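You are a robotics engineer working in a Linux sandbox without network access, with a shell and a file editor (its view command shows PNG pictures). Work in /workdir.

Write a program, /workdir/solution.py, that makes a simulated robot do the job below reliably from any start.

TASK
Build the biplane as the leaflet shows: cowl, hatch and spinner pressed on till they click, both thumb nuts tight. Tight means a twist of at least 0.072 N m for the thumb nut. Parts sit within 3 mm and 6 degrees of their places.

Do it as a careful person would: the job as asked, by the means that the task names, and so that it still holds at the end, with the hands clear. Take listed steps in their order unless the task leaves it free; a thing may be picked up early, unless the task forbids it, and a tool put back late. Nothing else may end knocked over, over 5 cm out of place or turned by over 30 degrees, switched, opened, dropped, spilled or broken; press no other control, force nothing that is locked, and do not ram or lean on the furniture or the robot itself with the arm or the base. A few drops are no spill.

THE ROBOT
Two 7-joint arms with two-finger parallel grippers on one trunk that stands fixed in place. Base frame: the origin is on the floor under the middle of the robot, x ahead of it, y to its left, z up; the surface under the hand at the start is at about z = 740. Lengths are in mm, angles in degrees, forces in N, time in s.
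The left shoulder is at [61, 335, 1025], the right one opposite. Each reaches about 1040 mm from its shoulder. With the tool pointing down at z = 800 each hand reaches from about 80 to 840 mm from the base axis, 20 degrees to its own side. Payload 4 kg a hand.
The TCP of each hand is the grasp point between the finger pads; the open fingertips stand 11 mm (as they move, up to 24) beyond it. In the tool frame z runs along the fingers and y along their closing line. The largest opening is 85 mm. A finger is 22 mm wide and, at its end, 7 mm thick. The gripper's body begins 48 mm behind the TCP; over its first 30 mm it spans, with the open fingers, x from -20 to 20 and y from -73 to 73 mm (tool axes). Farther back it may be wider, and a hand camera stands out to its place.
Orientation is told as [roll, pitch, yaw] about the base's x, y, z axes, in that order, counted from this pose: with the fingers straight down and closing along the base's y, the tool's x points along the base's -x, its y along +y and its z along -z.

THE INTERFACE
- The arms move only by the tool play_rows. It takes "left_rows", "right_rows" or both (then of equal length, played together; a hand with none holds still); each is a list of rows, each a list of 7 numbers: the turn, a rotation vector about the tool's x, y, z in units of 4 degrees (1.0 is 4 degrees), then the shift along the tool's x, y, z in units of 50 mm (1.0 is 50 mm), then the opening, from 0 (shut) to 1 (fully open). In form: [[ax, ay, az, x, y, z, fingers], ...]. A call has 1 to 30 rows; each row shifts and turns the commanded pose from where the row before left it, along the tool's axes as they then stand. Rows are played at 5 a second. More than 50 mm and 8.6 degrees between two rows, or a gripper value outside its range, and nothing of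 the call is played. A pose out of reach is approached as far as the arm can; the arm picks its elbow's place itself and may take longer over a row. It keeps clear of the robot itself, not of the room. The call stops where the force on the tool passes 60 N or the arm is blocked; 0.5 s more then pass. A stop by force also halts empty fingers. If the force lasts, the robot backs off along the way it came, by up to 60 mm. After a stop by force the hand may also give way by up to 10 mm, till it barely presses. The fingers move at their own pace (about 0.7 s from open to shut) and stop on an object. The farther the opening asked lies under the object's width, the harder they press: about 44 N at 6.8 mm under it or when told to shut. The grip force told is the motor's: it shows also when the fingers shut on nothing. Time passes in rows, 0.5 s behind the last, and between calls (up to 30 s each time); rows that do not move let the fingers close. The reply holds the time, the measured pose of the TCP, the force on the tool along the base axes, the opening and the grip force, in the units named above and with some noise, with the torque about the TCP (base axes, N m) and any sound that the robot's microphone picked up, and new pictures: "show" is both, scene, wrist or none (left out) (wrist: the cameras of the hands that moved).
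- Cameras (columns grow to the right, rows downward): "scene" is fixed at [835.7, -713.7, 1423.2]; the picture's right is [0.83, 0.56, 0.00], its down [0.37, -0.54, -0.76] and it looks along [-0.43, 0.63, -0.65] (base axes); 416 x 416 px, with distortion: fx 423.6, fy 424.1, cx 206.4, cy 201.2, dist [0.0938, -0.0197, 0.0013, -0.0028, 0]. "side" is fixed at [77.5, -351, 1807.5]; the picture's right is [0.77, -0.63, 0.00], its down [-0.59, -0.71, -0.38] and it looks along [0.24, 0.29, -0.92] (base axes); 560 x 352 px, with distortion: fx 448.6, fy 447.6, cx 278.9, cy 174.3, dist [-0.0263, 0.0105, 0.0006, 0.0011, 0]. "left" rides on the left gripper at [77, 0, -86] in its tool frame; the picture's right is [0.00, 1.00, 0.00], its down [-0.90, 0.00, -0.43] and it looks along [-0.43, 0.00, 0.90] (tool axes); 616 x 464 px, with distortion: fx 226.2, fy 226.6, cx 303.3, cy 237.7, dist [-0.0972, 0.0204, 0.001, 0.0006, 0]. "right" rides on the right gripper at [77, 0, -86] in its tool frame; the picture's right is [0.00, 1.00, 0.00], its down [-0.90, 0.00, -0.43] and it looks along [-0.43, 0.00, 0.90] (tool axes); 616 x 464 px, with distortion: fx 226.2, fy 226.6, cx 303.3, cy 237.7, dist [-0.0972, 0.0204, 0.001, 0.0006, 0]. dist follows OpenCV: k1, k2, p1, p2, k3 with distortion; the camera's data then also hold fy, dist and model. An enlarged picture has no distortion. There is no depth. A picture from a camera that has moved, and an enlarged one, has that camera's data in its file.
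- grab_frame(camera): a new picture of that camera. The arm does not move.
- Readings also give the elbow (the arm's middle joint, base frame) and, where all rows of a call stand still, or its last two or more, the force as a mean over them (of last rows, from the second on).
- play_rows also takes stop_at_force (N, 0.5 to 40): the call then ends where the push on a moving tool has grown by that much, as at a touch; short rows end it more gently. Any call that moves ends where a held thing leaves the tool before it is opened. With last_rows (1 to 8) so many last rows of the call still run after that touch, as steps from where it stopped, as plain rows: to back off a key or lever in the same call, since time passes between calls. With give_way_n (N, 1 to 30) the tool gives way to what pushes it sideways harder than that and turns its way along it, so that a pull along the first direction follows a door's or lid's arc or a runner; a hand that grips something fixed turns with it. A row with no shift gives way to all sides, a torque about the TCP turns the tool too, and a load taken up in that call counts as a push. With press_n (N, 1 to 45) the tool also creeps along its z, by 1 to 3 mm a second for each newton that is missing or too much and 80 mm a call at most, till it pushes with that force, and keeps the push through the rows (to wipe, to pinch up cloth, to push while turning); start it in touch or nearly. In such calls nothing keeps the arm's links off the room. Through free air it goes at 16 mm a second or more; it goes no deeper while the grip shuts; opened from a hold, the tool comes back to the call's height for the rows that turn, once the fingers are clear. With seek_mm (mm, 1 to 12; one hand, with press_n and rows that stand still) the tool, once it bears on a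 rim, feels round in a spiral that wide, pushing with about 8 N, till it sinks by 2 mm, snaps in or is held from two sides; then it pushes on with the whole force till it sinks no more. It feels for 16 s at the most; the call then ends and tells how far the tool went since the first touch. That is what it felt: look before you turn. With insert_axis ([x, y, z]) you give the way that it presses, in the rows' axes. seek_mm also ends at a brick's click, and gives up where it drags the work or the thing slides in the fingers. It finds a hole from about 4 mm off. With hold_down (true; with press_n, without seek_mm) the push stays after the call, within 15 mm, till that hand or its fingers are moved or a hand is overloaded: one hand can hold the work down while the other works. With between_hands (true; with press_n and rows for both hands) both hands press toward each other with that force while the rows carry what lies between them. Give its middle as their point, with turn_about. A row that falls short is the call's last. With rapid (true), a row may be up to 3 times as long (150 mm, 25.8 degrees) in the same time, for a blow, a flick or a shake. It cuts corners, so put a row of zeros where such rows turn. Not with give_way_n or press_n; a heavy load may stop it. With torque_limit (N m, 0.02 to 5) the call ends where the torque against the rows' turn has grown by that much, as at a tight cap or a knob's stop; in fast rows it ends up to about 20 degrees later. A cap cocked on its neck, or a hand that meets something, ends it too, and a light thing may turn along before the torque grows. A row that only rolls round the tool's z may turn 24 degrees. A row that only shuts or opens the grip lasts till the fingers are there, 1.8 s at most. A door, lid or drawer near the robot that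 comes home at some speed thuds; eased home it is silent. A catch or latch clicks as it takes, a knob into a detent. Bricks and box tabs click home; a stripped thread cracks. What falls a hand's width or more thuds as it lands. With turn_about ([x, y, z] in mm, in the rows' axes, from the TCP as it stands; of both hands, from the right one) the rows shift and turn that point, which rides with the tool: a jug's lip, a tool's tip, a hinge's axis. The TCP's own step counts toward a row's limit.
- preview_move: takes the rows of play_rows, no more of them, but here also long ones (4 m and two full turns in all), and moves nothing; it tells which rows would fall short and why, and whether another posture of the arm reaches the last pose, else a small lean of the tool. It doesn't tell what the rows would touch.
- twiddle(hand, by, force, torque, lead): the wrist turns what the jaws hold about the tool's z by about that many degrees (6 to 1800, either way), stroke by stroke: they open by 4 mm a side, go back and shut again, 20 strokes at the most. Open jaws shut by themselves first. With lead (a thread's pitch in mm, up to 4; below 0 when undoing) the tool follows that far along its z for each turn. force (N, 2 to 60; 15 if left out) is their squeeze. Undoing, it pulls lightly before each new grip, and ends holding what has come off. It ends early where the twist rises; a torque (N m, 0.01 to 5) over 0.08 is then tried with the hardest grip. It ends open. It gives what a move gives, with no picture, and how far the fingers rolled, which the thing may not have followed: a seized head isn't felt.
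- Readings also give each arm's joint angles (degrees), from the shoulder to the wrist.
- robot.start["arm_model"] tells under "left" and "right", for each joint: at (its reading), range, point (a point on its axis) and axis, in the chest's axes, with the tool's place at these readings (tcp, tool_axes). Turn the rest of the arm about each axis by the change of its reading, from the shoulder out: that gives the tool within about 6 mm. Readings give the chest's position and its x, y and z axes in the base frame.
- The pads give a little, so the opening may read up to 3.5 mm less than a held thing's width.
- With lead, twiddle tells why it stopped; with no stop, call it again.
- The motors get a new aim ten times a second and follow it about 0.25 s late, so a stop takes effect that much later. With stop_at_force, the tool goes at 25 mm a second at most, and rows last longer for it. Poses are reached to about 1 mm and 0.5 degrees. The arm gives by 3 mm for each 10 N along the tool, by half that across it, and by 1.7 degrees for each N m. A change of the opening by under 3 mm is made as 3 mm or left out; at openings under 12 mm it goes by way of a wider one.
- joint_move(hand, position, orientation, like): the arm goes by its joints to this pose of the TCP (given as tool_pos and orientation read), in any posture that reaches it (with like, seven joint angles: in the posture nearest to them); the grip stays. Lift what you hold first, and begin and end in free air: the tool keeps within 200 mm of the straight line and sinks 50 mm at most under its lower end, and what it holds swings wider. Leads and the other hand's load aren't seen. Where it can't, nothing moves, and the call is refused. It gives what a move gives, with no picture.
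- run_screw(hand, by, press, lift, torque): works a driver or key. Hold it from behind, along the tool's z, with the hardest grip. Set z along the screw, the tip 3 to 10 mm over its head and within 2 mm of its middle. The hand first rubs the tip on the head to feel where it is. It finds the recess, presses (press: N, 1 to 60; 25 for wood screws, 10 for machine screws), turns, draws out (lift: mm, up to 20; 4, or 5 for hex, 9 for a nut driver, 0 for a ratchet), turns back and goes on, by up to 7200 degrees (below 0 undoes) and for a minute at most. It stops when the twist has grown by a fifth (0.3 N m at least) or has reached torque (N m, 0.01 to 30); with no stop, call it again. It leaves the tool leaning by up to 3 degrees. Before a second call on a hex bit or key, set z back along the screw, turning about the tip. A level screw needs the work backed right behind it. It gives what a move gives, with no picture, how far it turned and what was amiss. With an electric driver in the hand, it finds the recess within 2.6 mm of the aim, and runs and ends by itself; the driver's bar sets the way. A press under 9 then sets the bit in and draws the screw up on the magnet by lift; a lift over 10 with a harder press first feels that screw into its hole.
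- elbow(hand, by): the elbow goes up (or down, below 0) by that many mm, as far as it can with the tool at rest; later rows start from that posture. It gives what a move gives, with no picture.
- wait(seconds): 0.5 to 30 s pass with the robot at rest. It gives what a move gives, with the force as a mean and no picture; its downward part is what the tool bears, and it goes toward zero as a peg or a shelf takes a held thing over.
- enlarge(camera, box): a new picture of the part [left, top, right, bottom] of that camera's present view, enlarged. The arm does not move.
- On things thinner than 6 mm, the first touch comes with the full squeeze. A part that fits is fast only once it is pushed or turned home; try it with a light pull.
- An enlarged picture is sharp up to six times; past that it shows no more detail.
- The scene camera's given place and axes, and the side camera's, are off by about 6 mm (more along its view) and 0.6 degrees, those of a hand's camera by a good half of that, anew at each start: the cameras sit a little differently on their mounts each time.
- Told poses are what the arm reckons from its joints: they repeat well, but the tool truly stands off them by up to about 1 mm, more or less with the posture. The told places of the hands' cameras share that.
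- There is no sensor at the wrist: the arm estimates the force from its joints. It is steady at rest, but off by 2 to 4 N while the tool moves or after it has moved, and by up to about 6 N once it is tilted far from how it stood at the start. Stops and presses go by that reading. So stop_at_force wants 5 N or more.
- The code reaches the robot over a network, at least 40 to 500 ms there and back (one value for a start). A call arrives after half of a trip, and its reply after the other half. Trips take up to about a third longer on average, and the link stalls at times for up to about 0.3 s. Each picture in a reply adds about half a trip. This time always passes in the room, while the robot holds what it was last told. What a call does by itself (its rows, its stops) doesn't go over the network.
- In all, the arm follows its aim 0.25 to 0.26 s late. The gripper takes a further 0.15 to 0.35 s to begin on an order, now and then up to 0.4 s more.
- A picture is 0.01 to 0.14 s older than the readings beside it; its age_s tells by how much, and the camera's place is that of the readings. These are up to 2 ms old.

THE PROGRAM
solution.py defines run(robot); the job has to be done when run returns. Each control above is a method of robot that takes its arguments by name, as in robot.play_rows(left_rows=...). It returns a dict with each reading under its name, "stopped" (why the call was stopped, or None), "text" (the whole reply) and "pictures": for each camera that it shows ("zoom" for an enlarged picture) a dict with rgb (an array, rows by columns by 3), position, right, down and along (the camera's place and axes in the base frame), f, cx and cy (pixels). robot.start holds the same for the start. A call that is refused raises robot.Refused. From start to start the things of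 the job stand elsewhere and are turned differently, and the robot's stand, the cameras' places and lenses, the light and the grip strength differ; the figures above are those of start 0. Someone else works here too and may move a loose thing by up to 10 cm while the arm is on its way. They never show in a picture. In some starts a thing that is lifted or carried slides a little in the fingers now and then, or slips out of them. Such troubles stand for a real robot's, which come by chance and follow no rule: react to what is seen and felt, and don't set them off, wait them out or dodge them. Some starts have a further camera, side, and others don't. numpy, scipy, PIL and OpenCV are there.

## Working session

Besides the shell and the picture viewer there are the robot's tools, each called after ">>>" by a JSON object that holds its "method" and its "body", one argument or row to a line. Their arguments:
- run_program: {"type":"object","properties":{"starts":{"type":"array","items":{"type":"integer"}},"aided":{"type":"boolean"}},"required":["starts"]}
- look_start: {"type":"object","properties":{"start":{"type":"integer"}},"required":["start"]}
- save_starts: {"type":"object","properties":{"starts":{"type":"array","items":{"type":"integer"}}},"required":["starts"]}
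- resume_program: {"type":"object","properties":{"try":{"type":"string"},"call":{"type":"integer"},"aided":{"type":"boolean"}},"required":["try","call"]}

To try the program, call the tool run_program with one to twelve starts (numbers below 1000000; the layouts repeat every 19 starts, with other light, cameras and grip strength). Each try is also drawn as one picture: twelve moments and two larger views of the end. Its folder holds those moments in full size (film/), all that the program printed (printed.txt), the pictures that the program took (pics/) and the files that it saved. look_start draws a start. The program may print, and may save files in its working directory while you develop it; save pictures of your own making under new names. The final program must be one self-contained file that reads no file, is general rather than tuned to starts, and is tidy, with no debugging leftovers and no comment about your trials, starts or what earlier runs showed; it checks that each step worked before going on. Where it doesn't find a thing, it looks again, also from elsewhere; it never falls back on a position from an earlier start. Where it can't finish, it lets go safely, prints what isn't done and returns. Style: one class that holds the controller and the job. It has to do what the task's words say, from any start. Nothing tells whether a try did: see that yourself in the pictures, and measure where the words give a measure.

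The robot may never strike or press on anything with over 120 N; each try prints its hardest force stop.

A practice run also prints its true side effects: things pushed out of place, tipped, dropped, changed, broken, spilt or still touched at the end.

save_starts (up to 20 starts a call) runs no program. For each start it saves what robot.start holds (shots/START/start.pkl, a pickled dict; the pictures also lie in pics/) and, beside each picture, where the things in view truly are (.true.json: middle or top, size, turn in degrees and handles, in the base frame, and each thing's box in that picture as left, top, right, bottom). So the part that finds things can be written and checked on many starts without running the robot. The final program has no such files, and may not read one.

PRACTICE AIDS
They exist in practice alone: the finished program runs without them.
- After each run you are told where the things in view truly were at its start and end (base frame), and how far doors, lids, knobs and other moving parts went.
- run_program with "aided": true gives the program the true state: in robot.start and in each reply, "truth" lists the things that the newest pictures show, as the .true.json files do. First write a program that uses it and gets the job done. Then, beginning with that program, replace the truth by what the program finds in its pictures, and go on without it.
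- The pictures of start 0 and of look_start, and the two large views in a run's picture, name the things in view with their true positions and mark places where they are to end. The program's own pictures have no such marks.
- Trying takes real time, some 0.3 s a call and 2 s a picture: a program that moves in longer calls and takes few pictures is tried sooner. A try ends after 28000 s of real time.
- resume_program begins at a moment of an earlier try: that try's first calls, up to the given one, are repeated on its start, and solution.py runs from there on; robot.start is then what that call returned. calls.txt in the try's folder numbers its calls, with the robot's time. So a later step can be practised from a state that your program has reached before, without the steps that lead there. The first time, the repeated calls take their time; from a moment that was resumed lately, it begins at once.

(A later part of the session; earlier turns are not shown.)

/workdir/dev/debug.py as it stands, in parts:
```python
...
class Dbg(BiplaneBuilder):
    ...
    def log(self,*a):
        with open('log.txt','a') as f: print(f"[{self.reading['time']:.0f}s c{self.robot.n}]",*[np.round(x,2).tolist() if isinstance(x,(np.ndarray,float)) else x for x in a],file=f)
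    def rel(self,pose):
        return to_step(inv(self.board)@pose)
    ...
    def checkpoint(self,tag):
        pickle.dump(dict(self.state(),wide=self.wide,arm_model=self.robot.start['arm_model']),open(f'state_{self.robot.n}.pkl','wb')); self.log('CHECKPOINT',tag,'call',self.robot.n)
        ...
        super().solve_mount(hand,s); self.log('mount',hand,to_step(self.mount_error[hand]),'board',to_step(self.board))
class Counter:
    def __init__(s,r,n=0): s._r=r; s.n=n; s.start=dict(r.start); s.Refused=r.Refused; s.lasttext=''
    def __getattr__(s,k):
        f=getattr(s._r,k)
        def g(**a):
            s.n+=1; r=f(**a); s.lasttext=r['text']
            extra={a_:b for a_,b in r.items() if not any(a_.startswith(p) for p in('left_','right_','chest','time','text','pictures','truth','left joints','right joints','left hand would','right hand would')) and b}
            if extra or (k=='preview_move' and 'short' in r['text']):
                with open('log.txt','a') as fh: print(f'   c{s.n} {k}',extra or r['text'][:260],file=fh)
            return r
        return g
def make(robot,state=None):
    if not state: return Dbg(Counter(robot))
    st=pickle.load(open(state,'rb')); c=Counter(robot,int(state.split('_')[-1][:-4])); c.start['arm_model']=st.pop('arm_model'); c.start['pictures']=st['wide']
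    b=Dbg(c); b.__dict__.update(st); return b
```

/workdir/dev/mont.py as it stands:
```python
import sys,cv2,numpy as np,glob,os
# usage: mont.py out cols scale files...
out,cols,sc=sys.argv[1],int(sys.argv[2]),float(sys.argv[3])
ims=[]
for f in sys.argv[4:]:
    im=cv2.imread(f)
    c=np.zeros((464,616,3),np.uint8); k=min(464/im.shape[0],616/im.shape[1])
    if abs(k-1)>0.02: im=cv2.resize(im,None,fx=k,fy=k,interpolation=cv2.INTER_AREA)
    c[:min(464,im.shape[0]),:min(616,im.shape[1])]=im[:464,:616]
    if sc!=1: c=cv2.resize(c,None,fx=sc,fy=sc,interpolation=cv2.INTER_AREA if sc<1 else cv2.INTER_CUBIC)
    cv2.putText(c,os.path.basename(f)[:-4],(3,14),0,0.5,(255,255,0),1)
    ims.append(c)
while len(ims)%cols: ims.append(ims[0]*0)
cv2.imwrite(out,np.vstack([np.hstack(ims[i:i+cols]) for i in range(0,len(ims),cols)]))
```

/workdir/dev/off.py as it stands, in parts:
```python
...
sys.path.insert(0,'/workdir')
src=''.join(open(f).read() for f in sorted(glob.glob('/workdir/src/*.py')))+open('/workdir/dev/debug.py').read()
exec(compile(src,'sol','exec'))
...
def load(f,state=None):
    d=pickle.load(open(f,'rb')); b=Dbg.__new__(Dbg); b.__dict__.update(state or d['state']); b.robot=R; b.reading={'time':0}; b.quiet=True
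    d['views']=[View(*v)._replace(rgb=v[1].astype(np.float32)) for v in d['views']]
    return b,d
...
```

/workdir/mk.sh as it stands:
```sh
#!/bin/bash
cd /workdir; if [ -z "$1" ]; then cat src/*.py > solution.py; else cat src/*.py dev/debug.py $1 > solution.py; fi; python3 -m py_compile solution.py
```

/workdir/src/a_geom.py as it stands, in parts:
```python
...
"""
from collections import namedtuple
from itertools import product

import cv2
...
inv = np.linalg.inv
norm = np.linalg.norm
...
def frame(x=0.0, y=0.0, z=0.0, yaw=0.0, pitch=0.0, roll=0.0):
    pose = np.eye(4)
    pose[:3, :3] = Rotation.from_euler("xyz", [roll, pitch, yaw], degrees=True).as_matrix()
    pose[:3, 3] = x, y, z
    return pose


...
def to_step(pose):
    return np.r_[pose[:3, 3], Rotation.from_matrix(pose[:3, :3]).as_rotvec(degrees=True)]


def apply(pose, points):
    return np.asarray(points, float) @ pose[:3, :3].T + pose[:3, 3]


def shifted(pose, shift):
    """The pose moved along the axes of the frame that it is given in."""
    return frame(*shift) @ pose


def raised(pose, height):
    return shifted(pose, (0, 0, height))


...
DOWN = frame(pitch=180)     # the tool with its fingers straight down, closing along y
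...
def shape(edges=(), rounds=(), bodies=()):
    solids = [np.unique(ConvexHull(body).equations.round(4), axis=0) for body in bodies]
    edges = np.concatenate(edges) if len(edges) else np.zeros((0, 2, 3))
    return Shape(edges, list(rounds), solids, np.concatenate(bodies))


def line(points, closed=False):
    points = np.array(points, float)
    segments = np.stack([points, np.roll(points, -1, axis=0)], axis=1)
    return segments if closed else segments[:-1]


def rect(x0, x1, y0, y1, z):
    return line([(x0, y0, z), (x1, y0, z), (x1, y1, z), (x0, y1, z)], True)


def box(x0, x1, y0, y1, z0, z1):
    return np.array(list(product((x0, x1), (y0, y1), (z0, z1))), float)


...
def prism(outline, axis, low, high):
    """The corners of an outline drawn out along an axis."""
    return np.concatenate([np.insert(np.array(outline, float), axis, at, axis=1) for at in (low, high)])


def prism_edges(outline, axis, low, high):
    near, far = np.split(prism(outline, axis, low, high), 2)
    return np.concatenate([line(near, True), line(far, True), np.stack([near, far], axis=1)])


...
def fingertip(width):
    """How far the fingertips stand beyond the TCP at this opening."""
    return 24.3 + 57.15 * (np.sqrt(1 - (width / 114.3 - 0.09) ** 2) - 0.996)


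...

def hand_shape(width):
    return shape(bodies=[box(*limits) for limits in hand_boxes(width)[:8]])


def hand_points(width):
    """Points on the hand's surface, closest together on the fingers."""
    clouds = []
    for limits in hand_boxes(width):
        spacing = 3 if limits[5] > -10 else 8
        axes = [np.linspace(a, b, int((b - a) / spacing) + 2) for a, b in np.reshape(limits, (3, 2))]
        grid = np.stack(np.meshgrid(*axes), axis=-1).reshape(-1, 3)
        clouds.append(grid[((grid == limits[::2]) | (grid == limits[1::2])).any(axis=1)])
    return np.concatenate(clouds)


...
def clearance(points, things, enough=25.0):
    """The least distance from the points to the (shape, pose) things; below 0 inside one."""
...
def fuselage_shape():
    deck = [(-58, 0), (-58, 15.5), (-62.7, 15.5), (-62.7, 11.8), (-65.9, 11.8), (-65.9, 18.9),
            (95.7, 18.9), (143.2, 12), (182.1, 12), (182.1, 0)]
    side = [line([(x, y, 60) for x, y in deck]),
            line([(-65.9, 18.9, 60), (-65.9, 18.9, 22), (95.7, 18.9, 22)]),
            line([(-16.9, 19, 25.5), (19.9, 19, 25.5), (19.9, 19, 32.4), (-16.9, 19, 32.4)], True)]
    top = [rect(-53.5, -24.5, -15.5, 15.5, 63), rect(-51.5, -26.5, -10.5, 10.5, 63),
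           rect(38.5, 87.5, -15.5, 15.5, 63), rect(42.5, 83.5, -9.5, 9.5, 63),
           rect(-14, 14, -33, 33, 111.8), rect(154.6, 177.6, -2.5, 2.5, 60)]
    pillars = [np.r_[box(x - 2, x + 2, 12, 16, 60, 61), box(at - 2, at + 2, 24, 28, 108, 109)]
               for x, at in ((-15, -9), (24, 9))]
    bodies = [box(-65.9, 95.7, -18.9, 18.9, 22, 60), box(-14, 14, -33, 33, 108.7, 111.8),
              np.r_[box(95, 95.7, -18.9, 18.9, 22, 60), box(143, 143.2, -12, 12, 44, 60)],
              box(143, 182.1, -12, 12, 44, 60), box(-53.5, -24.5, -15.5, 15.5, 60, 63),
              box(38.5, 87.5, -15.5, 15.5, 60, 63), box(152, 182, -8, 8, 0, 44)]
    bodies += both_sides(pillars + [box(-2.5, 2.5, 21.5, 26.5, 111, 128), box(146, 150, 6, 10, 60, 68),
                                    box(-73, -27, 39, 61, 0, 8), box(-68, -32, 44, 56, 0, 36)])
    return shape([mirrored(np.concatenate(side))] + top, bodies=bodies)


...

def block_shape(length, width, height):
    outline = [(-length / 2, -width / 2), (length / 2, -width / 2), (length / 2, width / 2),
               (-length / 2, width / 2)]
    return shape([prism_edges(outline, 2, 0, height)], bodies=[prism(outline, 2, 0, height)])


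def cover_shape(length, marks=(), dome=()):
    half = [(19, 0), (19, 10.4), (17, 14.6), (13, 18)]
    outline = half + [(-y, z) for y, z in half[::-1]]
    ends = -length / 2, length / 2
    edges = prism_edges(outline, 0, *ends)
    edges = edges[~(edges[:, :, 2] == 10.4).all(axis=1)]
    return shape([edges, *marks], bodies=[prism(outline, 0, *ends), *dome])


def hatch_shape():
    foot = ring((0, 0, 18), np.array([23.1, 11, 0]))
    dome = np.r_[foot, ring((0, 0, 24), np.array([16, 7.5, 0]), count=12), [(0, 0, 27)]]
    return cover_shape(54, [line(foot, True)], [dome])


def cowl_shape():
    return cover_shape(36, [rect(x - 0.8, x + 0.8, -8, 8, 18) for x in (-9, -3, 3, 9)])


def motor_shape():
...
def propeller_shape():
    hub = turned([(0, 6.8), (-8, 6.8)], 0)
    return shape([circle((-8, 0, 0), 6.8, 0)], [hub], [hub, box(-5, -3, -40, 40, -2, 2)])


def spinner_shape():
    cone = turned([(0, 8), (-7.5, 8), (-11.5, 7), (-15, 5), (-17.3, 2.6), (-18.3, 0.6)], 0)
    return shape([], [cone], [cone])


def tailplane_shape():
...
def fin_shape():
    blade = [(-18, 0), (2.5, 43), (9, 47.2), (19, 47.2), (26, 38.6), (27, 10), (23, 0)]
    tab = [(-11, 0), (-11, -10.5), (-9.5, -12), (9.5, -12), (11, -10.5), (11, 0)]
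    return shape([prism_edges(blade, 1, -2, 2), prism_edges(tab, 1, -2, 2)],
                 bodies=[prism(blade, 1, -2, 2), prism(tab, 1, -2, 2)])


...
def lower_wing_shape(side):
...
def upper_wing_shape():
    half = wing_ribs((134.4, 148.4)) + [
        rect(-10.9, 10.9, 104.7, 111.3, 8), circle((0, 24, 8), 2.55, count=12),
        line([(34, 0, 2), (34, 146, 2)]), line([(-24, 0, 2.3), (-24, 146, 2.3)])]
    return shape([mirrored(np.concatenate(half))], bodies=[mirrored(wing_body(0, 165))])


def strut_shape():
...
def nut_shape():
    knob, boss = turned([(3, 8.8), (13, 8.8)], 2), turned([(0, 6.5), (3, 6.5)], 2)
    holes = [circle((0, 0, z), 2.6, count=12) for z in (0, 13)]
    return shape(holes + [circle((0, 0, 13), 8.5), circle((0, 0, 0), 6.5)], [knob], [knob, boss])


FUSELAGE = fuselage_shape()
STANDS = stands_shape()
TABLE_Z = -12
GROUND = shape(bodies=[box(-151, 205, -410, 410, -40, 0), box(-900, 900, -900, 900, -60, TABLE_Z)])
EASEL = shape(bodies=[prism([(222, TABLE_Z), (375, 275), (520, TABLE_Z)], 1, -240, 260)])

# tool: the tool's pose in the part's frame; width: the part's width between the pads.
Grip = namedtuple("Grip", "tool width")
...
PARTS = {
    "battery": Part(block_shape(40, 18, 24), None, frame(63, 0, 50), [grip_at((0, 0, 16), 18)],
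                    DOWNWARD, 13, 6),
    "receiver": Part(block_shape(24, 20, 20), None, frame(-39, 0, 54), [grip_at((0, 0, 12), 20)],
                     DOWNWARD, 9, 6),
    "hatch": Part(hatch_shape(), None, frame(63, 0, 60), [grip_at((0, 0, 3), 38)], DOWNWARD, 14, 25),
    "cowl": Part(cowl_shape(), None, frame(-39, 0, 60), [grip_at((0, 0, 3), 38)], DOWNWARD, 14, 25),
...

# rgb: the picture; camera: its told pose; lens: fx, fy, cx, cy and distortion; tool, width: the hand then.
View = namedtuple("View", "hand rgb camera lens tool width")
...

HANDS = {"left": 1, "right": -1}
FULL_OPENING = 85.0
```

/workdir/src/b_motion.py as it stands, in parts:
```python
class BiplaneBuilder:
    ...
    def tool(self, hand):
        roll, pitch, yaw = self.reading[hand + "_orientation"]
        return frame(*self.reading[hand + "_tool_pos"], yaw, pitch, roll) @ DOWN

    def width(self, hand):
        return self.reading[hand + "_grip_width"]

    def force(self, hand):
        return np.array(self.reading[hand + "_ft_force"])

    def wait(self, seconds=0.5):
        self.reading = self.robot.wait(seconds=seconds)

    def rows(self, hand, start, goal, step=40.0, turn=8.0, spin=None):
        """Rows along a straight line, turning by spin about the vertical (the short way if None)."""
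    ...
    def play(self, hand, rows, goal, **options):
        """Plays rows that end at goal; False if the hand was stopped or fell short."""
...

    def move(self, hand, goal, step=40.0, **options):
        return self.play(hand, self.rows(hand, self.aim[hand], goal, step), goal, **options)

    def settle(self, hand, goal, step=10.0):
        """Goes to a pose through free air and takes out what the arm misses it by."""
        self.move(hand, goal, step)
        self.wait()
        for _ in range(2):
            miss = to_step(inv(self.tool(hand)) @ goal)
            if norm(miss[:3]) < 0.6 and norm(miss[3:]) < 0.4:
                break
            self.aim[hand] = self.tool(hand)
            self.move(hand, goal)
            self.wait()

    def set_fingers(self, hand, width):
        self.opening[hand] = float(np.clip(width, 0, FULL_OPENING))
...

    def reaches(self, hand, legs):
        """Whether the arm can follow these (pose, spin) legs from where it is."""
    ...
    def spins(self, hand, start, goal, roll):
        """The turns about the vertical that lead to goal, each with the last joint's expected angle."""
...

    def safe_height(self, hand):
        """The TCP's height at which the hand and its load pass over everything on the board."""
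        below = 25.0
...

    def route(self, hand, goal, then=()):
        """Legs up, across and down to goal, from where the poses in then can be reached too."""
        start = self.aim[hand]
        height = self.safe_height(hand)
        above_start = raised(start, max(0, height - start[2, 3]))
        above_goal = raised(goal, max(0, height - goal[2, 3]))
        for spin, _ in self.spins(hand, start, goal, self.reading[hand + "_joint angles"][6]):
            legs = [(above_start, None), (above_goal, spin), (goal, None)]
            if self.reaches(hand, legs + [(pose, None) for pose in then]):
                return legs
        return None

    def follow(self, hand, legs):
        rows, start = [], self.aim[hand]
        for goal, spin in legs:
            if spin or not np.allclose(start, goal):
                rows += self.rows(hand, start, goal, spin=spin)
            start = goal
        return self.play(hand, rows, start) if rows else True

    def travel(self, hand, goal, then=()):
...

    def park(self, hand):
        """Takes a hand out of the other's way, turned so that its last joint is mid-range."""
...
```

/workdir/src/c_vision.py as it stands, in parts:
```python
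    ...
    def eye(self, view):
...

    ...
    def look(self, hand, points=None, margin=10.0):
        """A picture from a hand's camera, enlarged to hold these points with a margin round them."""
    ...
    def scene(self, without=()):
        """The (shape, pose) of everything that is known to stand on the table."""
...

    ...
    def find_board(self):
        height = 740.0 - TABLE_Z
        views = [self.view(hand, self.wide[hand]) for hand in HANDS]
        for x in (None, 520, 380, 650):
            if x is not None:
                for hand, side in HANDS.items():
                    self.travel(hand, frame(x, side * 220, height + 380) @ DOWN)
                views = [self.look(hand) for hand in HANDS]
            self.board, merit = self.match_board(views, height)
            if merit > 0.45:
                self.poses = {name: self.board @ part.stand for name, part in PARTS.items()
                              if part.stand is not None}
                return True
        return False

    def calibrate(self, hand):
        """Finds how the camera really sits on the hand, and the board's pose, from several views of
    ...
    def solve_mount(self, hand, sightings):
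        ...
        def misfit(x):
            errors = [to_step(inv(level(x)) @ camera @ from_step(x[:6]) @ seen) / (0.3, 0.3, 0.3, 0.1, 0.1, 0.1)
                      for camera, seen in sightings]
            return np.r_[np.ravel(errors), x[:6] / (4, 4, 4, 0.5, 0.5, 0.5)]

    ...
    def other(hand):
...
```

View /workdir/tmp/m.png

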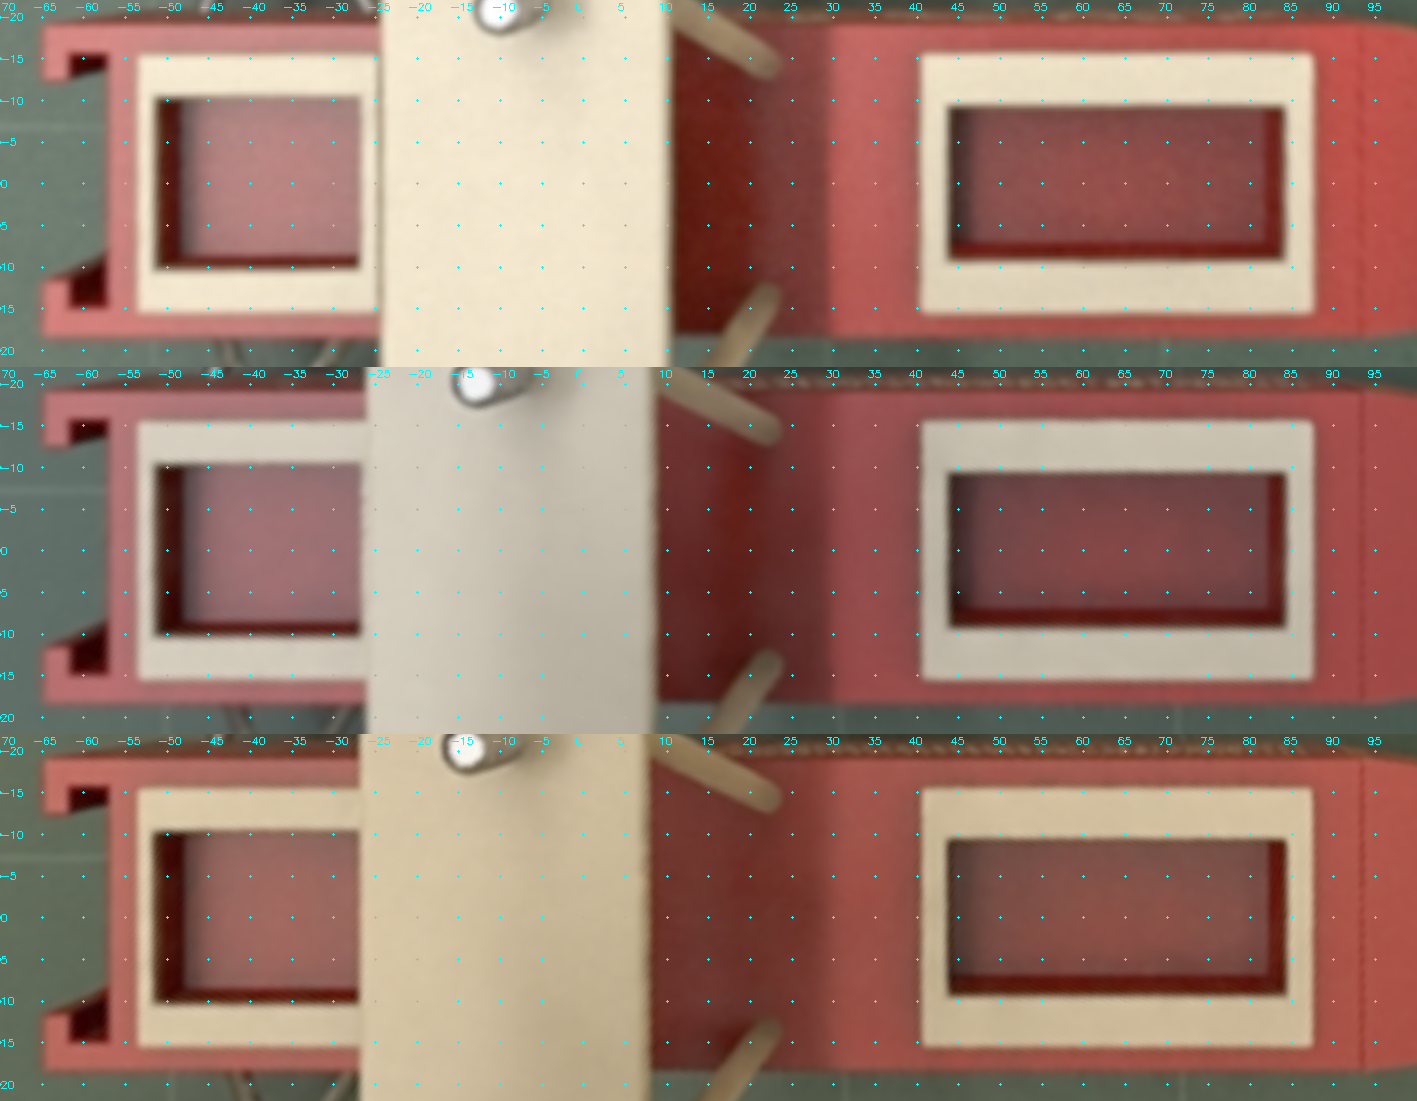

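```bash
cd /workdir && python3 - <<'EOF'
s=open('src/a_geom.py').read()
s=s.replace("rect(38.5, 87.5, -15.5, 15.5, 63), rect(42.5, 83.5, -9.5, 9.5, 63)","rect(40.5, 87.5, -15.5, 15.5, 63), rect(43.5, 84.5, -9.5, 9.5, 63)").replace("box(38.5, 87.5","box(40.5, 87.5").replace("frame(63, 0, 50)","frame(64, 0, 50)").replace("frame(63, 0, 60)","frame(64, 0, 60)")
open('src/a_geom.py','w').write(s)
s=open('src/c_vision.py').read()
s=s.replace("return np.r_[np.ravel(errors), x[:6] / (4, 4, 4, 0.5, 0.5, 0.5)]","return np.r_[np.ravel(errors), x[:6] / (4, 4, 4, 0.5, 0.5, 0.5), (x[8] - MAT_HEIGHT) / 0.4]")
s=s.replace("        height = 740.0 - TABLE_Z\n","        height = MAT_HEIGHT\n")
open('src/c_vision.py','w').write(s)
s=open('src/a_geom.py').read()
s=s.replace("TABLE_Z = -12\n","TABLE_Z = -12\nMAT_HEIGHT = 740.0 - TABLE_Z\n")
open('src/a_geom.py','w').write(s)
EOF
cat > src/d_handle.py <<'EOF'

    # ------------------------------------------------------------------------------ handling

    def corners(self, name, pose):
        return apply(pose, PARTS[name].shape.corners)

    def push(self, hand, goal, force):
        """Creeps to goal; False if the push grew by force on the way."""
        distance = norm(goal[:3, 3] - self.aim[hand][:3, 3])
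        return self.move(hand, goal, max(1.0, distance / 29), stop_at_force=force)

    def pick(self, hand, name, grip, gap=16.0):
        part = PARTS[name]
        grasp = self.poses[name] @ grip.tool
        self.opening[hand] = min(grip.width + gap, FULL_OPENING)
        if not self.travel(hand, grasp @ frame(z=-45), [grasp]):
            return False
        self.wait()
        view = self.look(hand, self.corners(name, self.poses[name]))
        fit = self.fit([view], name, self.poses[name], (3, 3, 0.7, 1, 1, 3))
        self.poses[name] = fit.pose
        grasp = fit.pose @ grip.tool
        self.move(hand, grasp @ frame(z=-40))
        if not self.move(hand, grasp, 4, stop_at_force=8):
            return False
        self.set_fingers(hand, 0)
        self.held[hand] = name, inv(self.tool(hand)) @ self.poses.pop(name)
        return True
EOF
cat > dev/r2.py <<'EOF'
NAMES={'two-cell battery':'battery','micro receiver':'receiver','canopy hatch':'hatch','top cowl':'cowl'}
def seed(b,truth):
    nuts=['left nut','right nut']
    for t in truth:
        if t['name'] in NAMES and NAMES[t['name']] not in b.poses: b.poses[NAMES[t['name']]]=frame(*t['centre'][:2],t['foot_top_z'][0],t['yaw']+90)
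        if t['name']=='thumb nut' and nuts: b.poses[nuts.pop(0)]=frame(*t['centre'][:2],t['foot_top_z'][0])
def run(robot):
    b=make(robot); b.find_board()
    for h in HANDS: print(b.calibrate(h),to_step(b.mount_error[h]).round(2),to_step(b.board).round(2))
    import json
    seed(b,json.load(open('/workdir/shots/0/pics/000_side.true.json'))['things'])
    b.checkpoint('calibrated')
    name='battery'; hand='right'
    print(b.pick(hand,name,PARTS[name].grips[0]), b.width(hand)); print(b.reading['text'])
EOF
./mk.sh dev/r2.py
```

```text
(no output)
```

>>> {"method": "run_program", "body": {
  "starts": [0]
}}

```text
start 0: the program ran to its end; ended at 61 s after 51 calls; force stops 0; side effects: biplane board is still touched; picture: runs/010_start0/film.png
truly, at the start (base frame, mm): lower wing middle [543.0, 232.0, 768.0], turned -90.0 degrees; lower wing middle [463.0, -361.0, 768.0], turned -90.0 degrees; wing strut middle [476.0, 70.0, 799.0], turned -90.0 degrees; wing strut middle [476.0, -200.0, 799.0], turned -90.0 degrees; upper wing middle [543.0, -305.0, 768.0], turned -90.0 degrees; tailplane middle [464.0, 240.0, 766.0], turned -90.0 degrees; tail fin middle [545.0, 114.0, 781.0], turned -90.0 degrees; micro receiver middle [249.0, 130.0, 762.0], turned 160.0 degrees; two-cell battery middle [358.0, -392.0, 764.0], turned -167.0 degrees; nose motor middle [337.0, 170.0, 768.0], turned -90.0 degrees; small propeller middle [359.0, 270.0, 782.0], turned -90.0 degrees; thumb nut middle [276.0, -262.0, 758.0], turned 121.0 degrees; thumb nut middle [285.0, -307.0, 758.0], turned 47.0 degrees; top cowl middle [555.0, 23.0, 761.0], turned -97.0 degrees; canopy hatch middle [378.0, -231.0, 766.0], turned -68.0 degrees; spinner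 cone middle [319.0, -405.0, 781.0], turned -90.0 degrees
truly, at the end (base frame, mm): lower wing middle [543.0, 232.0, 768.0], turned -90.0 degrees; lower wing middle [463.0, -361.0, 768.0], turned -90.0 degrees; wing strut middle [476.0, 70.0, 799.0], turned -90.0 degrees; wing strut middle [476.0, -200.0, 799.0], turned -90.0 degrees; upper wing middle [543.0, -305.0, 768.0], turned -90.0 degrees; tailplane middle [464.0, 240.0, 766.0], turned -90.0 degrees; tail fin middle [545.0, 114.0, 782.0], turned -90.0 degrees; micro receiver middle [249.0, 130.0, 762.0], turned 160.0 degrees; two-cell battery middle [358.0, -392.0, 764.0], turned -167.0 degrees; nose motor middle [337.0, 170.0, 768.0], turned -90.0 degrees; small propeller middle [359.0, 270.0, 782.0], turned -90.0 degrees; thumb nut middle [276.0, -262.0, 758.0], turned 121.0 degrees; thumb nut middle [285.0, -307.0, 758.0], turned 47.0 degrees; top cowl middle [555.0, 23.0, 761.0], turned -97.0 degrees; canopy hatch middle [378.0, -231.0, 766.0], turned -68.0 degrees; spinner cone middle [318.0, -405.0, 780.0], turned -90.0 degrees
True [-2.14  3.25 -5.82 -0.08 -0.26 -0.3 ] [ 3.7984e+02 -6.4950e+01  7.5180e+02  0.0000e+00  0.0000e+00  3.0000e-02]
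True [ 1.47  0.69 -2.04 -0.01 -0.42  0.05] [ 3.7956e+02 -6.5350e+01  7.5156e+02  0.0000e+00  0.0000e+00  1.6000e-01]
False 34.0
time: 61.2
left_tool_pos: [429.8, 421.0, 1051.3]
left_orientation: [-0.2, -0.2, -0.7]
left_ft_force: [-0.3, -0.6, 0.5]
left_mean force: [-0.36, -0.54, 0.42]
left_ft_torque: [0.23, -0.15, -0.1]
left_grip_width: 85.3
left_gripper_force: 0.0
left_joint angles: [-65.1, 44.5, -99.7, 92.5, 43.9, 94.7, 147.1]
left_elbow: [171.0, 599.0, 1328.9]
right_tool_pos: [358.9, -393.5, 811.7]
right_orientation: [0.8, 1.8, -77.6]
right_ft_force: [0.5, -1.3, -0.3]
right_mean force: [0.6, -1.3, -0.19]
right_ft_torque: [0.33, 0.14, -0.07]
right_grip_width: 34.0
right_gripper_force: 0.3
right_joint angles: [-50.9, 35.5, -50.7, 129.6, 46.6, 35.2, 67.8]
right_elbow: [205.1, -521.1, 1370.0]
chest position: [-0.2, 0.0, 1024.9]
chest axes: [[1.0, 0.0, 0.0], [0.0, 1.0, 0.0], [0.0, 0.0, 1.0]]
```

```bash
cd /workdir && tail -8 runs/010_start0/log.txt; python3 dev/mont.py tmp/m.png 2 1 runs/010_start0/f011_battery_0.jpg runs/010_start0/film/11*
```

```text
[42s c36] mount right [1.41, 0.88, -2.58, -0.0, -0.33, -0.16] board [379.64, -65.53, 751.97, 0.0, 0.0, 0.38]
[47s c40] fit9 fus score 0.94 d [0.05, 0.64, -0.02, -0.02, 0.02, 0.02] sd [0.06, 0.11, 0.13, 0.08, 0.06, 0.04] 0.1s
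[47s c40] mount right [1.45, 0.83, -2.25, 0.0, -0.35, -0.13] board [379.65, -65.43, 751.71, 0.0, 0.0, 0.34]
[52s c44] fit10 fus score 0.98 d [-0.55, 0.02, 0.43, -0.22, 0.07, -0.05] sd [0.12, 0.1, 0.15, 0.09, 0.06, 0.03] 0.1s
[52s c44] mount right [1.47, 0.69, -2.04, -0.01, -0.42, 0.05] board [379.56, -65.35, 751.56, 0.0, 0.0, 0.16]
[52s c44] CHECKPOINT calibrated call 44
[57s c48] fit11 battery score 0.78 d [0.06, 0.58, -0.7, 0.52, 1.95, -0.37] sd [0.2, 0.13, 0.26, 0.32, 0.22, 0.09] 0.0s
   c50 play_rows {'stopped': "stopped in row 8 (right hand): the force on the tool changed by as much as was asked; the commanded pose now lies on the row's line, as far along as the tool got", 'stopped in row 8 (right hand)': "the force on the tool changed by as much as was asked; the commanded pose now lies on the row's line, as far along as the tool got"}
```

View /workdir/tmp/m.png

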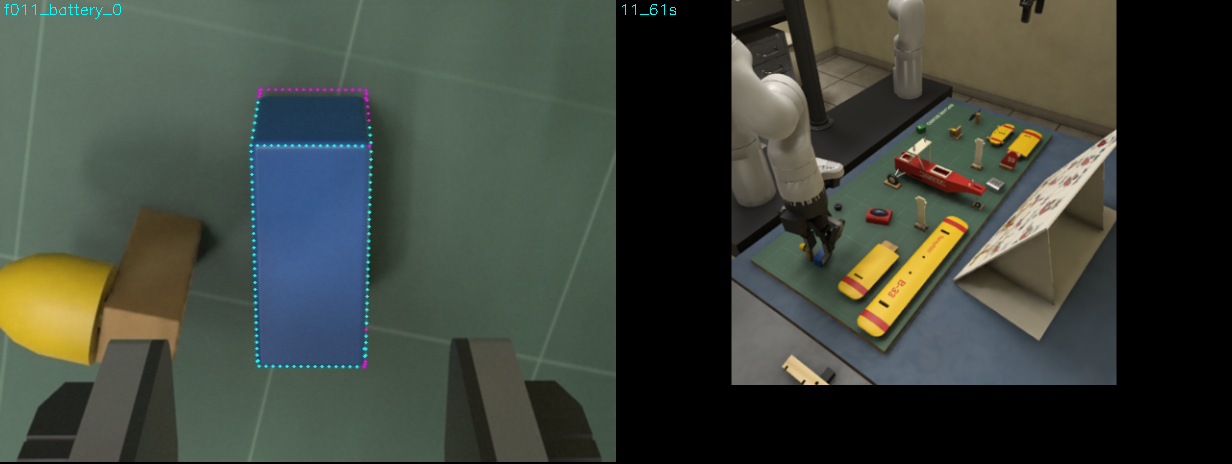

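```bash
cd /workdir && python3 - <<'EOF'
s=open('src/a_geom.py').read()
i=s.index("# tool: the tool's pose in the part's frame; width"); j=s.index("# rgb: the picture;")
new='''# A pair of opposite faces for the pads.  pose: their middle, with y along the closing line; width: how
# far apart they are; face: half their size in x and z; reach: how far past it the fingertips may go.
Hold = namedtuple("Hold", "pose width face reach")
# tool: the tool's pose in the part's frame; cost: what speaks against this grip.
Grip = namedtuple("Grip", "tool width cost")


def grips_on(hold):
    """The grips on a hold from every side, with the fingers slid along it and drawn back."""
    spots = np.array(list(product(np.linspace(-1, 1, 15), (0,), np.linspace(-1, 1, 15))))
    spots *= hold.face[0], 0, hold.face[1]
    grips = []
    for flip, lean, slide, back in product((0, 180), range(0, 360, 15), (0, -5, 5, -10, 10), range(0, 16, 2)):
        tips = frame(yaw=flip, pitch=lean) @ frame(slide, 0, back - hold.reach)
        x, _, z = apply(inv(tips), spots).T
        under = (np.abs(x) <= 11) & (z >= 0) & (z <= 37)
        if under.mean() >= min(0.2, 50 / hold.face[0] / hold.face[1] / 4) and z[under].max() >= 3.5:
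            grips.append(Grip(hold.pose @ tips @ DOWN @ frame(z=-fingertip(hold.width)), hold.width,
                              1.2 * abs(slide) + back))
    return grips


# stand: where the kit presents the part (None: it lies loose); seat: its place on the plane; onto: the
# part that takes it (None: the fuselage); way, depth: the direction in which it goes in, and how far;
# push: the force that seats it, in N; holds: the first is the one to mount it by; alike: the turns
# after which it is the same.
Part = namedtuple("Part", "shape stand seat onto way depth push holds alike")
DOWNWARD, AFT = (0, 0, -1), (1, 0, 0)
ONE_WAY, TWO_WAYS = [np.eye(4)], [np.eye(4), frame(yaw=180)]


def block(length, width, height, seat):
    holds = [Hold(frame(z=height / 2), width, (length / 2, height / 2), height / 2 - 3),
             Hold(frame(z=height / 2, yaw=90), length, (width / 2, height / 2), height / 2 - 3),
             Hold(frame(z=height / 2, roll=90), height, (length / 2, width / 2), width / 2 - 3)]
    return Part(block_shape(length, width, height), None, seat, None, DOWNWARD, 63 - seat[2, 3], 6, holds,
                TWO_WAYS)


def cover(body, length, seat):
    holds = [Hold(frame(z=5.5), 38, (length / 2, 5), 3), Hold(frame(z=8, yaw=90), length, (17, 8), 5)]
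    return Part(body, None, seat, None, DOWNWARD, 14, 25, holds, TWO_WAYS)


def lower_wing(side, stand):
    return Part(lower_wing_shape(side), stand, frame(0, 19 * side, 25), None, (0, -side, 0), 16.5, 8,
                [Hold(frame(5, 60 * side, 2, -90 * side), 58, (20, 2), 6)], ONE_WAY)


def strut(side):
    return Part(strut_shape(), frame(97, 135 * side, 8), frame(0, 108 * side, 33),
                "left wing" if side > 0 else "right wing", DOWNWARD, 7, 6,
                [Hold(frame(z=55), 4, (9, 20), 13), Hold(frame(z=38, yaw=90), 18, (2, 24), 6)], TWO_WAYS)


def thumb_nut(side):
    return Part(nut_shape(), None, frame(0, 24 * side, 119.8), None, DOWNWARD, 8, 4,
                [Hold(frame(z=8), 18, (1, 5), 4)], [frame(yaw=yaw) for yaw in range(0, 360, 20)])


PARTS = {
    "battery": block(40, 18, 24, frame(64, 0, 50)),
    "receiver": block(24, 20, 20, frame(-39, 0, 54)),
    "hatch": cover(hatch_shape(), 54, frame(64, 0, 60)),
    "cowl": cover(cowl_shape(), 36, frame(-39, 0, 60)),
    "motor": Part(motor_shape(), frame(-21.5, 235, 16), frame(-58.3, 0, 42), None, DOWNWARD, 34, 6,
                  [Hold(frame(-21), 22, (3, 1), 6)], ONE_WAY),
    "propeller": Part(propeller_shape(), frame(-16.5, 335, 30), frame(-86.9, 0, 42), "motor", AFT, 13.5, 5,
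                      [Hold(frame(-4), 80, (1, 2), 7)], [np.eye(4), frame(roll=180)]),
    "spinner": Part(spinner_shape(), frame(-51, -340, 30, pitch=-3.5), frame(-95, 0, 42), "motor", AFT, 5.5, 20,
                    [Hold(frame(-12.5), 16, (9, 1), 6)], [frame(roll=roll) for roll in range(0, 360, 20)]),
    "tailplane": Part(tailplane_shape(), frame(69.6, 305, 12), frame(148, 0, 60), None, DOWNWARD, 8, 6,
                      [Hold(frame(15, 0, 2.5, 90), 42, (11, 2.5), 1.5)], ONE_WAY),
    "fin": Part(fin_shape(), frame(161.8, 178.2, 12), frame(166.1, 0, 65), "tailplane", DOWNWARD, 12, 6,
                [Hold(frame(6, 0, 25), 4, (12, 15), 7)], ONE_WAY),
    "left wing": lower_wing(1, frame(158.7, 239.3, 12)),
    "right wing": lower_wing(-1, frame(79, -239.2, 12)),
    "left strut": strut(1),
    "right strut": strut(-1),
    "upper wing": Part(upper_wing_shape(), frame(159, -240, 12), frame(0, 0, 111.8), None, DOWNWARD, 16, 8,
                       [Hold(frame(5, 0, 2, 90), 58, (20, 2), 5)], ONE_WAY),
    "left nut": thumb_nut(1),
    "right nut": thumb_nut(-1),
}

'''
s=s[:i]+new+s[j:]
old=s[s.index("def block_shape"):s.index("def cover_shape")]
s=s.replace(old,'''def block_shape(length, width, height):
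    outline = np.array([(-1, -1), (1, -1), (1, 1), (-1, 1)]) * (length / 2, width / 2)
    foot = np.c_[outline - 1.5 * np.sign(outline), np.zeros(4)]
    return shape([prism_edges(outline, 2, 1.5, height)[4:], line(foot, True)],
                 bodies=[np.r_[prism(outline, 2, 1.5, height), foot]])


''')
s=s.replace("from collections import namedtuple\n","from collections import namedtuple\nfrom functools import lru_cache\n").replace("def hand_points(width):","@lru_cache\ndef hand_points(width):").replace("def hand_shape(width):","@lru_cache\ndef hand_shape(width):")
open('src/a_geom.py','w').write(s)

s=open('src/b_motion.py').read()
old=s[s.index("    def move(self"):s.index("    def settle(")]
s=s.replace(old,'''    def move(self, hand, goal, step=40.0, **options):
        start = self.aim[hand]
        if self.play(hand, self.rows(hand, start, goal, step), goal, **options):
            return True
        way = goal[:3, 3] - start[:3, 3]
        if "stop_at_force" in options and norm(way) > 1:
            share = (self.tool(hand)[:3, 3] - start[:3, 3]) @ way / (way @ way)
            self.aim[hand] = shifted(start, way * share)
        return False

''')
old=s[s.index("    def route(self"):s.index("    def follow(")]
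s=s.replace(old,'''    def routes(self, hand, start, goal, roll):
        """The ways up, across and down to goal: their legs, and the last joint's expected angle."""
        height = self.safe_height(hand)
        above_start = raised(start, max(0, height - start[2, 3]))
        above_goal = raised(goal, max(0, height - goal[2, 3]))
        return [([(above_start, None), (above_goal, spin), (goal, None)], end)
                for spin, end in self.spins(hand, start, goal, roll)]

    def route(self, hand, goal, then=(), later=None):
        """Legs to goal, from where the poses in then and, by another route, later can be reached too."""
        for legs, roll in self.routes(hand, self.aim[hand], goal, self.reading[hand + "_joint angles"][6]):
            near = legs + [(pose, None) for pose in then]
            if self.reaches(hand, near) and (later is None or any(
                    self.reaches(hand, near + more) for more, _ in self.routes(hand, near[-1][0], later, roll))):
                return legs
        return None

''')
open('src/b_motion.py','w').write(s)
EOF
cat > src/d_handle.py <<'EOF'

    # ------------------------------------------------------------------------------ handling

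    def corners(self, name, pose):
        return apply(pose, PARTS[name].shape.corners)

    def push(self, hand, goal, force):
        """Creeps to goal; False if the push grew by force on the way."""
        distance = norm(goal[:3, 3] - self.aim[hand][:3, 3])
        return self.move(hand, goal, max(1.0, distance / 29), stop_at_force=force)

    def room(self, name, tool, width, margin):
        """By how much the fingers can open round a part of this width; 0 if the hand does not fit."""
        things = self.scene(name) + [(GROUND, self.board)]

        def fits(opening):
            return clearance(apply(tool, hand_points(min(opening, FULL_OPENING))), things, 3) >= margin

        return next((gap for gap in (16, 10, 6) if fits(width + gap)), 0) if fits(width) else 0

    def plans(self, name, holds, targets):
        """The ways to take a part as it lies and bring it to one of the targets, best first."""
        part, lying = PARTS[name], self.poses[name]
        grips = [grip for hold in holds for grip in grips_on(hold)]
        tools = np.array([grip.tool for grip in grips])
        options = []
        for turn, (target, costs) in product(part.alike, targets):
            leans = [np.degrees(np.arccos(np.clip(-(pose @ tools)[:, 2, 2], -1, 1))) for pose in (lying @ turn, target)]
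            cost = np.array([grip.cost for grip in grips]) + 0.4 * sum(leans) + costs(target @ tools)
            options += [(cost[i], grips[i], lying @ turn, target) for i in np.flatnonzero(np.maximum(*leans) < 62)]
        options.sort(key=lambda option: option[0])
        for margin, least in ((2.0, 10), (0.9, 6)):
            for _, grip, pose, target in options[:1500]:
                release = self.room(name, target @ grip.tool, grip.width, 0.9)
                gap = release and self.room(name, pose @ grip.tool, grip.width, margin)
                if gap >= least:
                    yield Plan(grip, pose, target, gap, min(release, 10))

    def choose(self, name, plans):
        """The first plan that an arm can follow, with that hand and its route."""
        hands = sorted(HANDS, key=lambda hand: -HANDS[hand] * (self.poses[name][1, 3] - 0.5 * self.board[1, 3]))
        plans = list(islice(plans, 12))
        for hand, plan in product(hands, plans):
            self.park(self.other(hand))
            grasp = plan.pose @ plan.grip.tool
            legs = self.route(hand, grasp @ frame(z=-45), [grasp], plan.target @ plan.grip.tool)
            if legs:
                return hand, plan, legs
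        return None

    def pick(self, hand, name, plan, legs):
        """Takes a part by a plan, after a last look at it from close by."""
        part, grip = PARTS[name], plan.grip
        self.opening[hand] = min(grip.width + plan.gap, FULL_OPENING)
        if not self.follow(hand, legs):
            return False
        self.wait()
        view = self.look(hand, self.corners(name, plan.pose))
        fit = self.fit([view], name, plan.pose, (3, 3, 0.7, 1, 1, 3), frame(*plan.pose[:3, 3]))
        self.poses[name] = fit.pose
        grasp = fit.pose @ grip.tool
        self.move(hand, grasp @ frame(z=-35))
        if not self.move(hand, grasp, 4, stop_at_force=8):
            return False
        self.set_fingers(hand, 0)
        self.held[hand] = name, inv(self.tool(hand)) @ self.poses.pop(name)
        if part.way == AFT:
            self.move(hand, shifted(self.aim[hand], self.board[:3, 0] * -18), 3)
        self.move(hand, raised(self.aim[hand], 24), 4)
        return True

    def sight(self, hand):
        """One picture of the held part and its place: updates its pose in the hand, gives its seat."""
        name, in_hand = self.held[hand]
        part = PARTS[name]
        carrier = part.onto or FUSELAGE
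        stood = self.poses[carrier] if part.onto else self.board
        offset = inv(PARTS[carrier].seat) @ part.seat if part.onto else part.seat
        guess = self.tool(hand) @ in_hand
        view = self.look(hand, np.r_[self.corners(name, guess), self.corners(name, stood @ offset)], 18)
        pads = self.tool(hand) @ frame(z=fingertip(self.width(hand)) - 5)
        fit = self.fit([view], name, guess, (1.5, 0.5, 1.5, 0.5, 2.5, 0.5), pads)
        self.held[hand] = name, inv(self.tool(hand)) @ fit.pose
        place = self.fit([view], carrier, stood, (1, 1, 0.7, 0.3, 0.3, 0.3), stood @ offset)
        return place.pose @ offset

    def insert(self, hand, plan):
        name, in_hand = self.held[hand]
        part = PARTS[name]
        way = self.board[:3, :3] @ part.way
        self.travel(hand, shifted(plan.target @ inv(in_hand), -way * (part.depth + 10)))
        self.wait()
        goal = self.sight(hand) @ inv(self.held[hand][1])
        self.settle(hand, shifted(goal, -way * (part.depth + 2)))
        self.push(hand, shifted(goal, way * (1 + part.push * 0.3)), part.push)
        return (goal[:3, 3] - self.tool(hand)[:3, 3]) @ way

    def release(self, hand, plan):
        name, in_hand = self.held.pop(hand)
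        self.poses[name] = self.tool(hand) @ in_hand
        self.set_fingers(hand, plan.grip.width + plan.release)
        self.move(hand, self.aim[hand] @ frame(z=-45), 8)

    def mount(self, name):
        part = PARTS[name]
        facing = (part.holds[0].pose @ DOWN)[:3, 0]
        targets = [(self.board @ part.seat, lambda tools: 10 * (1 - tools[:, :3, 0] @ self.board[:3, :3] @ facing))]
        hand, plan, legs = self.choose(name, self.plans(name, part.holds[:1], targets))
        if not self.pick(hand, name, plan, legs):
            return False
        self.insert(hand, plan)
        self.release(hand, plan)
        self.wait()
        view = self.look(hand, self.corners(name, self.poses[name]), 18)
        self.poses[name] = self.fit([view], name, self.poses[name], (1, 1, 1.5, 1.5, 1.5, 1.5)).pose
        self.mounted.append(name)
        return True
EOF
python3 - <<'EOF'
s=open('/workdir/src/a_geom.py').read()
s=s.replace("from itertools import product","from itertools import islice, product")
s=s.replace('''
HANDS = {''','''# pose, target: the part's pose before and after; gap, release: how much wider the fingers are there.
Plan = namedtuple("Plan", "grip pose target gap release")

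HANDS = {''')
open('/workdir/src/a_geom.py','w').write(s)
s=open('/workdir/dev/debug.py').read()
s=s.replace("class Counter:",'''    def choose(self,name,plans):
        t=time.time(); r=super().choose(name,plans)
        if r: self.log('PLAN',name,r[0],'grip',to_step(r[1].grip.tool@frame(z=fingertip(r[1].grip.width))@inv(DOWN)),'gap',r[1].gap,r[1].release,'from',self.rel(r[1].pose),f'{time.time()-t:.1f}s')
        else: self.log('NO PLAN',name)
        return r
    def push(self,hand,goal,force):
        f0=self.force(hand); r=super().push(hand,goal,force); self.log('push',force,'free' if r else 'stopped','left',goal[:3,3]-self.tool(hand)[:3,3],'dF',self.force(hand)-f0,'w',self.width(hand)); return r
    def set_fingers(self,hand,w):
        super().set_fingers(hand,w); self.log('fingers',hand,w,'->',self.width(hand),self.reading[hand+'_gripper_force'],'F',self.force(hand))
    def release(self,hand,*a):
        n,p=self.held[hand]; self.log('RELEASE',n,'rel seat',to_step(inv(self.board@PARTS[n].seat)@self.tool(hand)@p)); return super().release(hand,*a)
    def mount(self,name):
        self.log('==== MOUNT',name); r=super().mount(name)
        if name in self.poses: self.log('==== DONE',name,r,'rel seat',to_step(inv(self.board@PARTS[name].seat)@self.poses[name]))
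        self.checkpoint(name); return r
class Counter:''')
s=s.replace("extra={a_:b for a_,b in r.items() if not any(a_.startswith(p) for p in(","extra={a_:str(b)[:150].split('; the commanded')[0] for a_,b in r.items() if not any(a_.startswith(p) for p in('stopped in',")
open('/workdir/dev/debug.py','w').write(s)
EOF
cat > dev/r3.py <<'EOF'
def run(robot):
    b=make(robot,'/workdir/runs/010_start0/state_44.pkl')
    for n in ['battery','receiver']:
        if not b.mount(n): break
EOF
./mk.sh dev/r3.py; python3 - <<'EOF'
import time
exec(open('/workdir/dev/off.py').read())
st=pickle.load(open('/workdir/runs/010_start0/state_44.pkl','rb'))
b=Dbg.__new__(Dbg); b.__dict__.update(st)
for n,part in PARTS.items():
    t=time.time()
    facing = (part.holds[0].pose @ DOWN)[:3, 0]
    targets = [(b.board @ part.seat, lambda tools: 10 * (1 - tools[:, :3, 0] @ b.board[:3, :3] @ facing))]
    p=next(b.plans(n,part.holds[:1],targets),None)
    print(n,p and (to_step(p.grip.tool@frame(z=fingertip(p.grip.width))@inv(DOWN)).round(1),p.gap,p.release),round(time.time()-t,1))
    b.poses[n]=b.board@part.seat
EOF
```

```text
battery (array([-10.,   0.,  15.,   0.,   0.,   0.]), 6, 10) 7.1
receiver (array([ 0.,  0., 11.,  0.,  0.,  0.]), 16, 10) 0.2
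hatch (array([0. , 0. , 2.5, 0. , 0. , 0. ]), 16, 10) 0.1
cowl (array([0. , 0. , 2.5, 0. , 0. , 0. ]), 16, 10) 0.1
motor (array([-21.,   0.,  -6.,   0.,   0.,   0.]), 16, 10) 0.1
propeller (array([-4.,  0., -7.,  0.,  0.,  0.]), 16, 10) 0.1
spinner (array([-12.5,   0. ,  -6. ,   0. ,   0. ,   0. ]), 16, 10) 0.1
tailplane (array([15.,  0.,  1.,  0.,  0., 90.]), 16, 10) 0.1
fin (array([ 6.,  0., 18.,  0.,  0.,  0.]), 16, 10) 0.1
left wing (array([  5.,  65.,  -4.,   0.,   0., -90.]), 16, 10) 0.1
right wing (array([  5., -65.,  -4.,   0.,   0.,  90.]), 16, 10) 0.1
left strut (array([ 0.,  0., 42.,  0.,  0.,  0.]), 16, 10) 0.1
right strut (array([ 0.,  0., 42.,  0.,  0.,  0.]), 16, 10) 0.1
upper wing (array([ 5.,  0., -3.,  0.,  0., 90.]), 16, 10) 0.1
left nut (array([0., 0., 4., 0., 0., 0.]), 16, 10) 0.1
right nut (array([0., 0., 4., 0., 0., 0.]), 16, 10) 0.1
```

```bash
cd /workdir && sed -i 's/Hold(frame(5, 60 \* side, 2/Hold(frame(5, 68 * side, 2/' src/a_geom.py && ./mk.sh dev/r3.py
```

```text
(no output)
```

>>> {"method": "resume_program", "body": {
  "try": "runs/010_start0",
  "call": 44
}}

```text
start 0: the program ran to its end; ended at 143 s after 51 calls; force stops 0; side effects: none; picture: runs/011_start0/film.png
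truly, at the start (base frame, mm): lower wing middle [543.0, 232.0, 768.0], turned -90.0 degrees; lower wing middle [463.0, -361.0, 768.0], turned -90.0 degrees; wing strut middle [476.0, 70.0, 799.0], turned -90.0 degrees; wing strut middle [476.0, -200.0, 799.0], turned -90.0 degrees; upper wing middle [543.0, -305.0, 768.0], turned -90.0 degrees; tailplane middle [464.0, 240.0, 766.0], turned -90.0 degrees; tail fin middle [545.0, 114.0, 781.0], turned -90.0 degrees; micro receiver middle [249.0, 130.0, 762.0], turned 160.0 degrees; two-cell battery middle [358.0, -392.0, 764.0], turned -167.0 degrees; nose motor middle [337.0, 170.0, 768.0], turned -90.0 degrees; small propeller middle [359.0, 270.0, 782.0], turned -90.0 degrees; thumb nut middle [276.0, -262.0, 758.0], turned 121.0 degrees; thumb nut middle [285.0, -307.0, 758.0], turned 47.0 degrees; top cowl middle [555.0, 23.0, 761.0], turned -97.0 degrees; canopy hatch middle [378.0, -231.0, 766.0], turned -68.0 degrees; spinner cone middle [319.0, -405.0, 781.0], turned -90.0 degrees
truly, at the end (base frame, mm): lower wing middle [543.0, 232.0, 768.0], turned -90.0 degrees; lower wing middle [463.0, -361.0, 768.0], turned -90.0 degrees; wing strut middle [476.0, 70.0, 799.0], turned -90.0 degrees; wing strut middle [476.0, -200.0, 799.0], turned -90.0 degrees; upper wing middle [543.0, -305.0, 768.0], turned -90.0 degrees; tailplane middle [464.0, 240.0, 766.0], turned -90.0 degrees; tail fin middle [545.0, 114.0, 781.0], turned -90.0 degrees; micro receiver middle [339.0, -64.0, 815.0], turned -89.0 degrees; two-cell battery middle [443.0, -64.0, 819.0], turned -90.0 degrees; nose motor middle [337.0, 170.0, 768.0], turned -90.0 degrees; small propeller middle [359.0, 270.0, 782.0], turned -90.0 degrees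; thumb nut middle [276.0, -262.0, 758.0], turned 121.0 degrees; thumb nut middle [285.0, -307.0, 758.0], turned 47.0 degrees; top cowl middle [555.0, 23.0, 761.0], turned -97.0 degrees; canopy hatch middle [378.0, -231.0, 766.0], turned -68.0 degrees; spinner cone middle [319.0, -405.0, 781.0], turned -90.0 degrees
```

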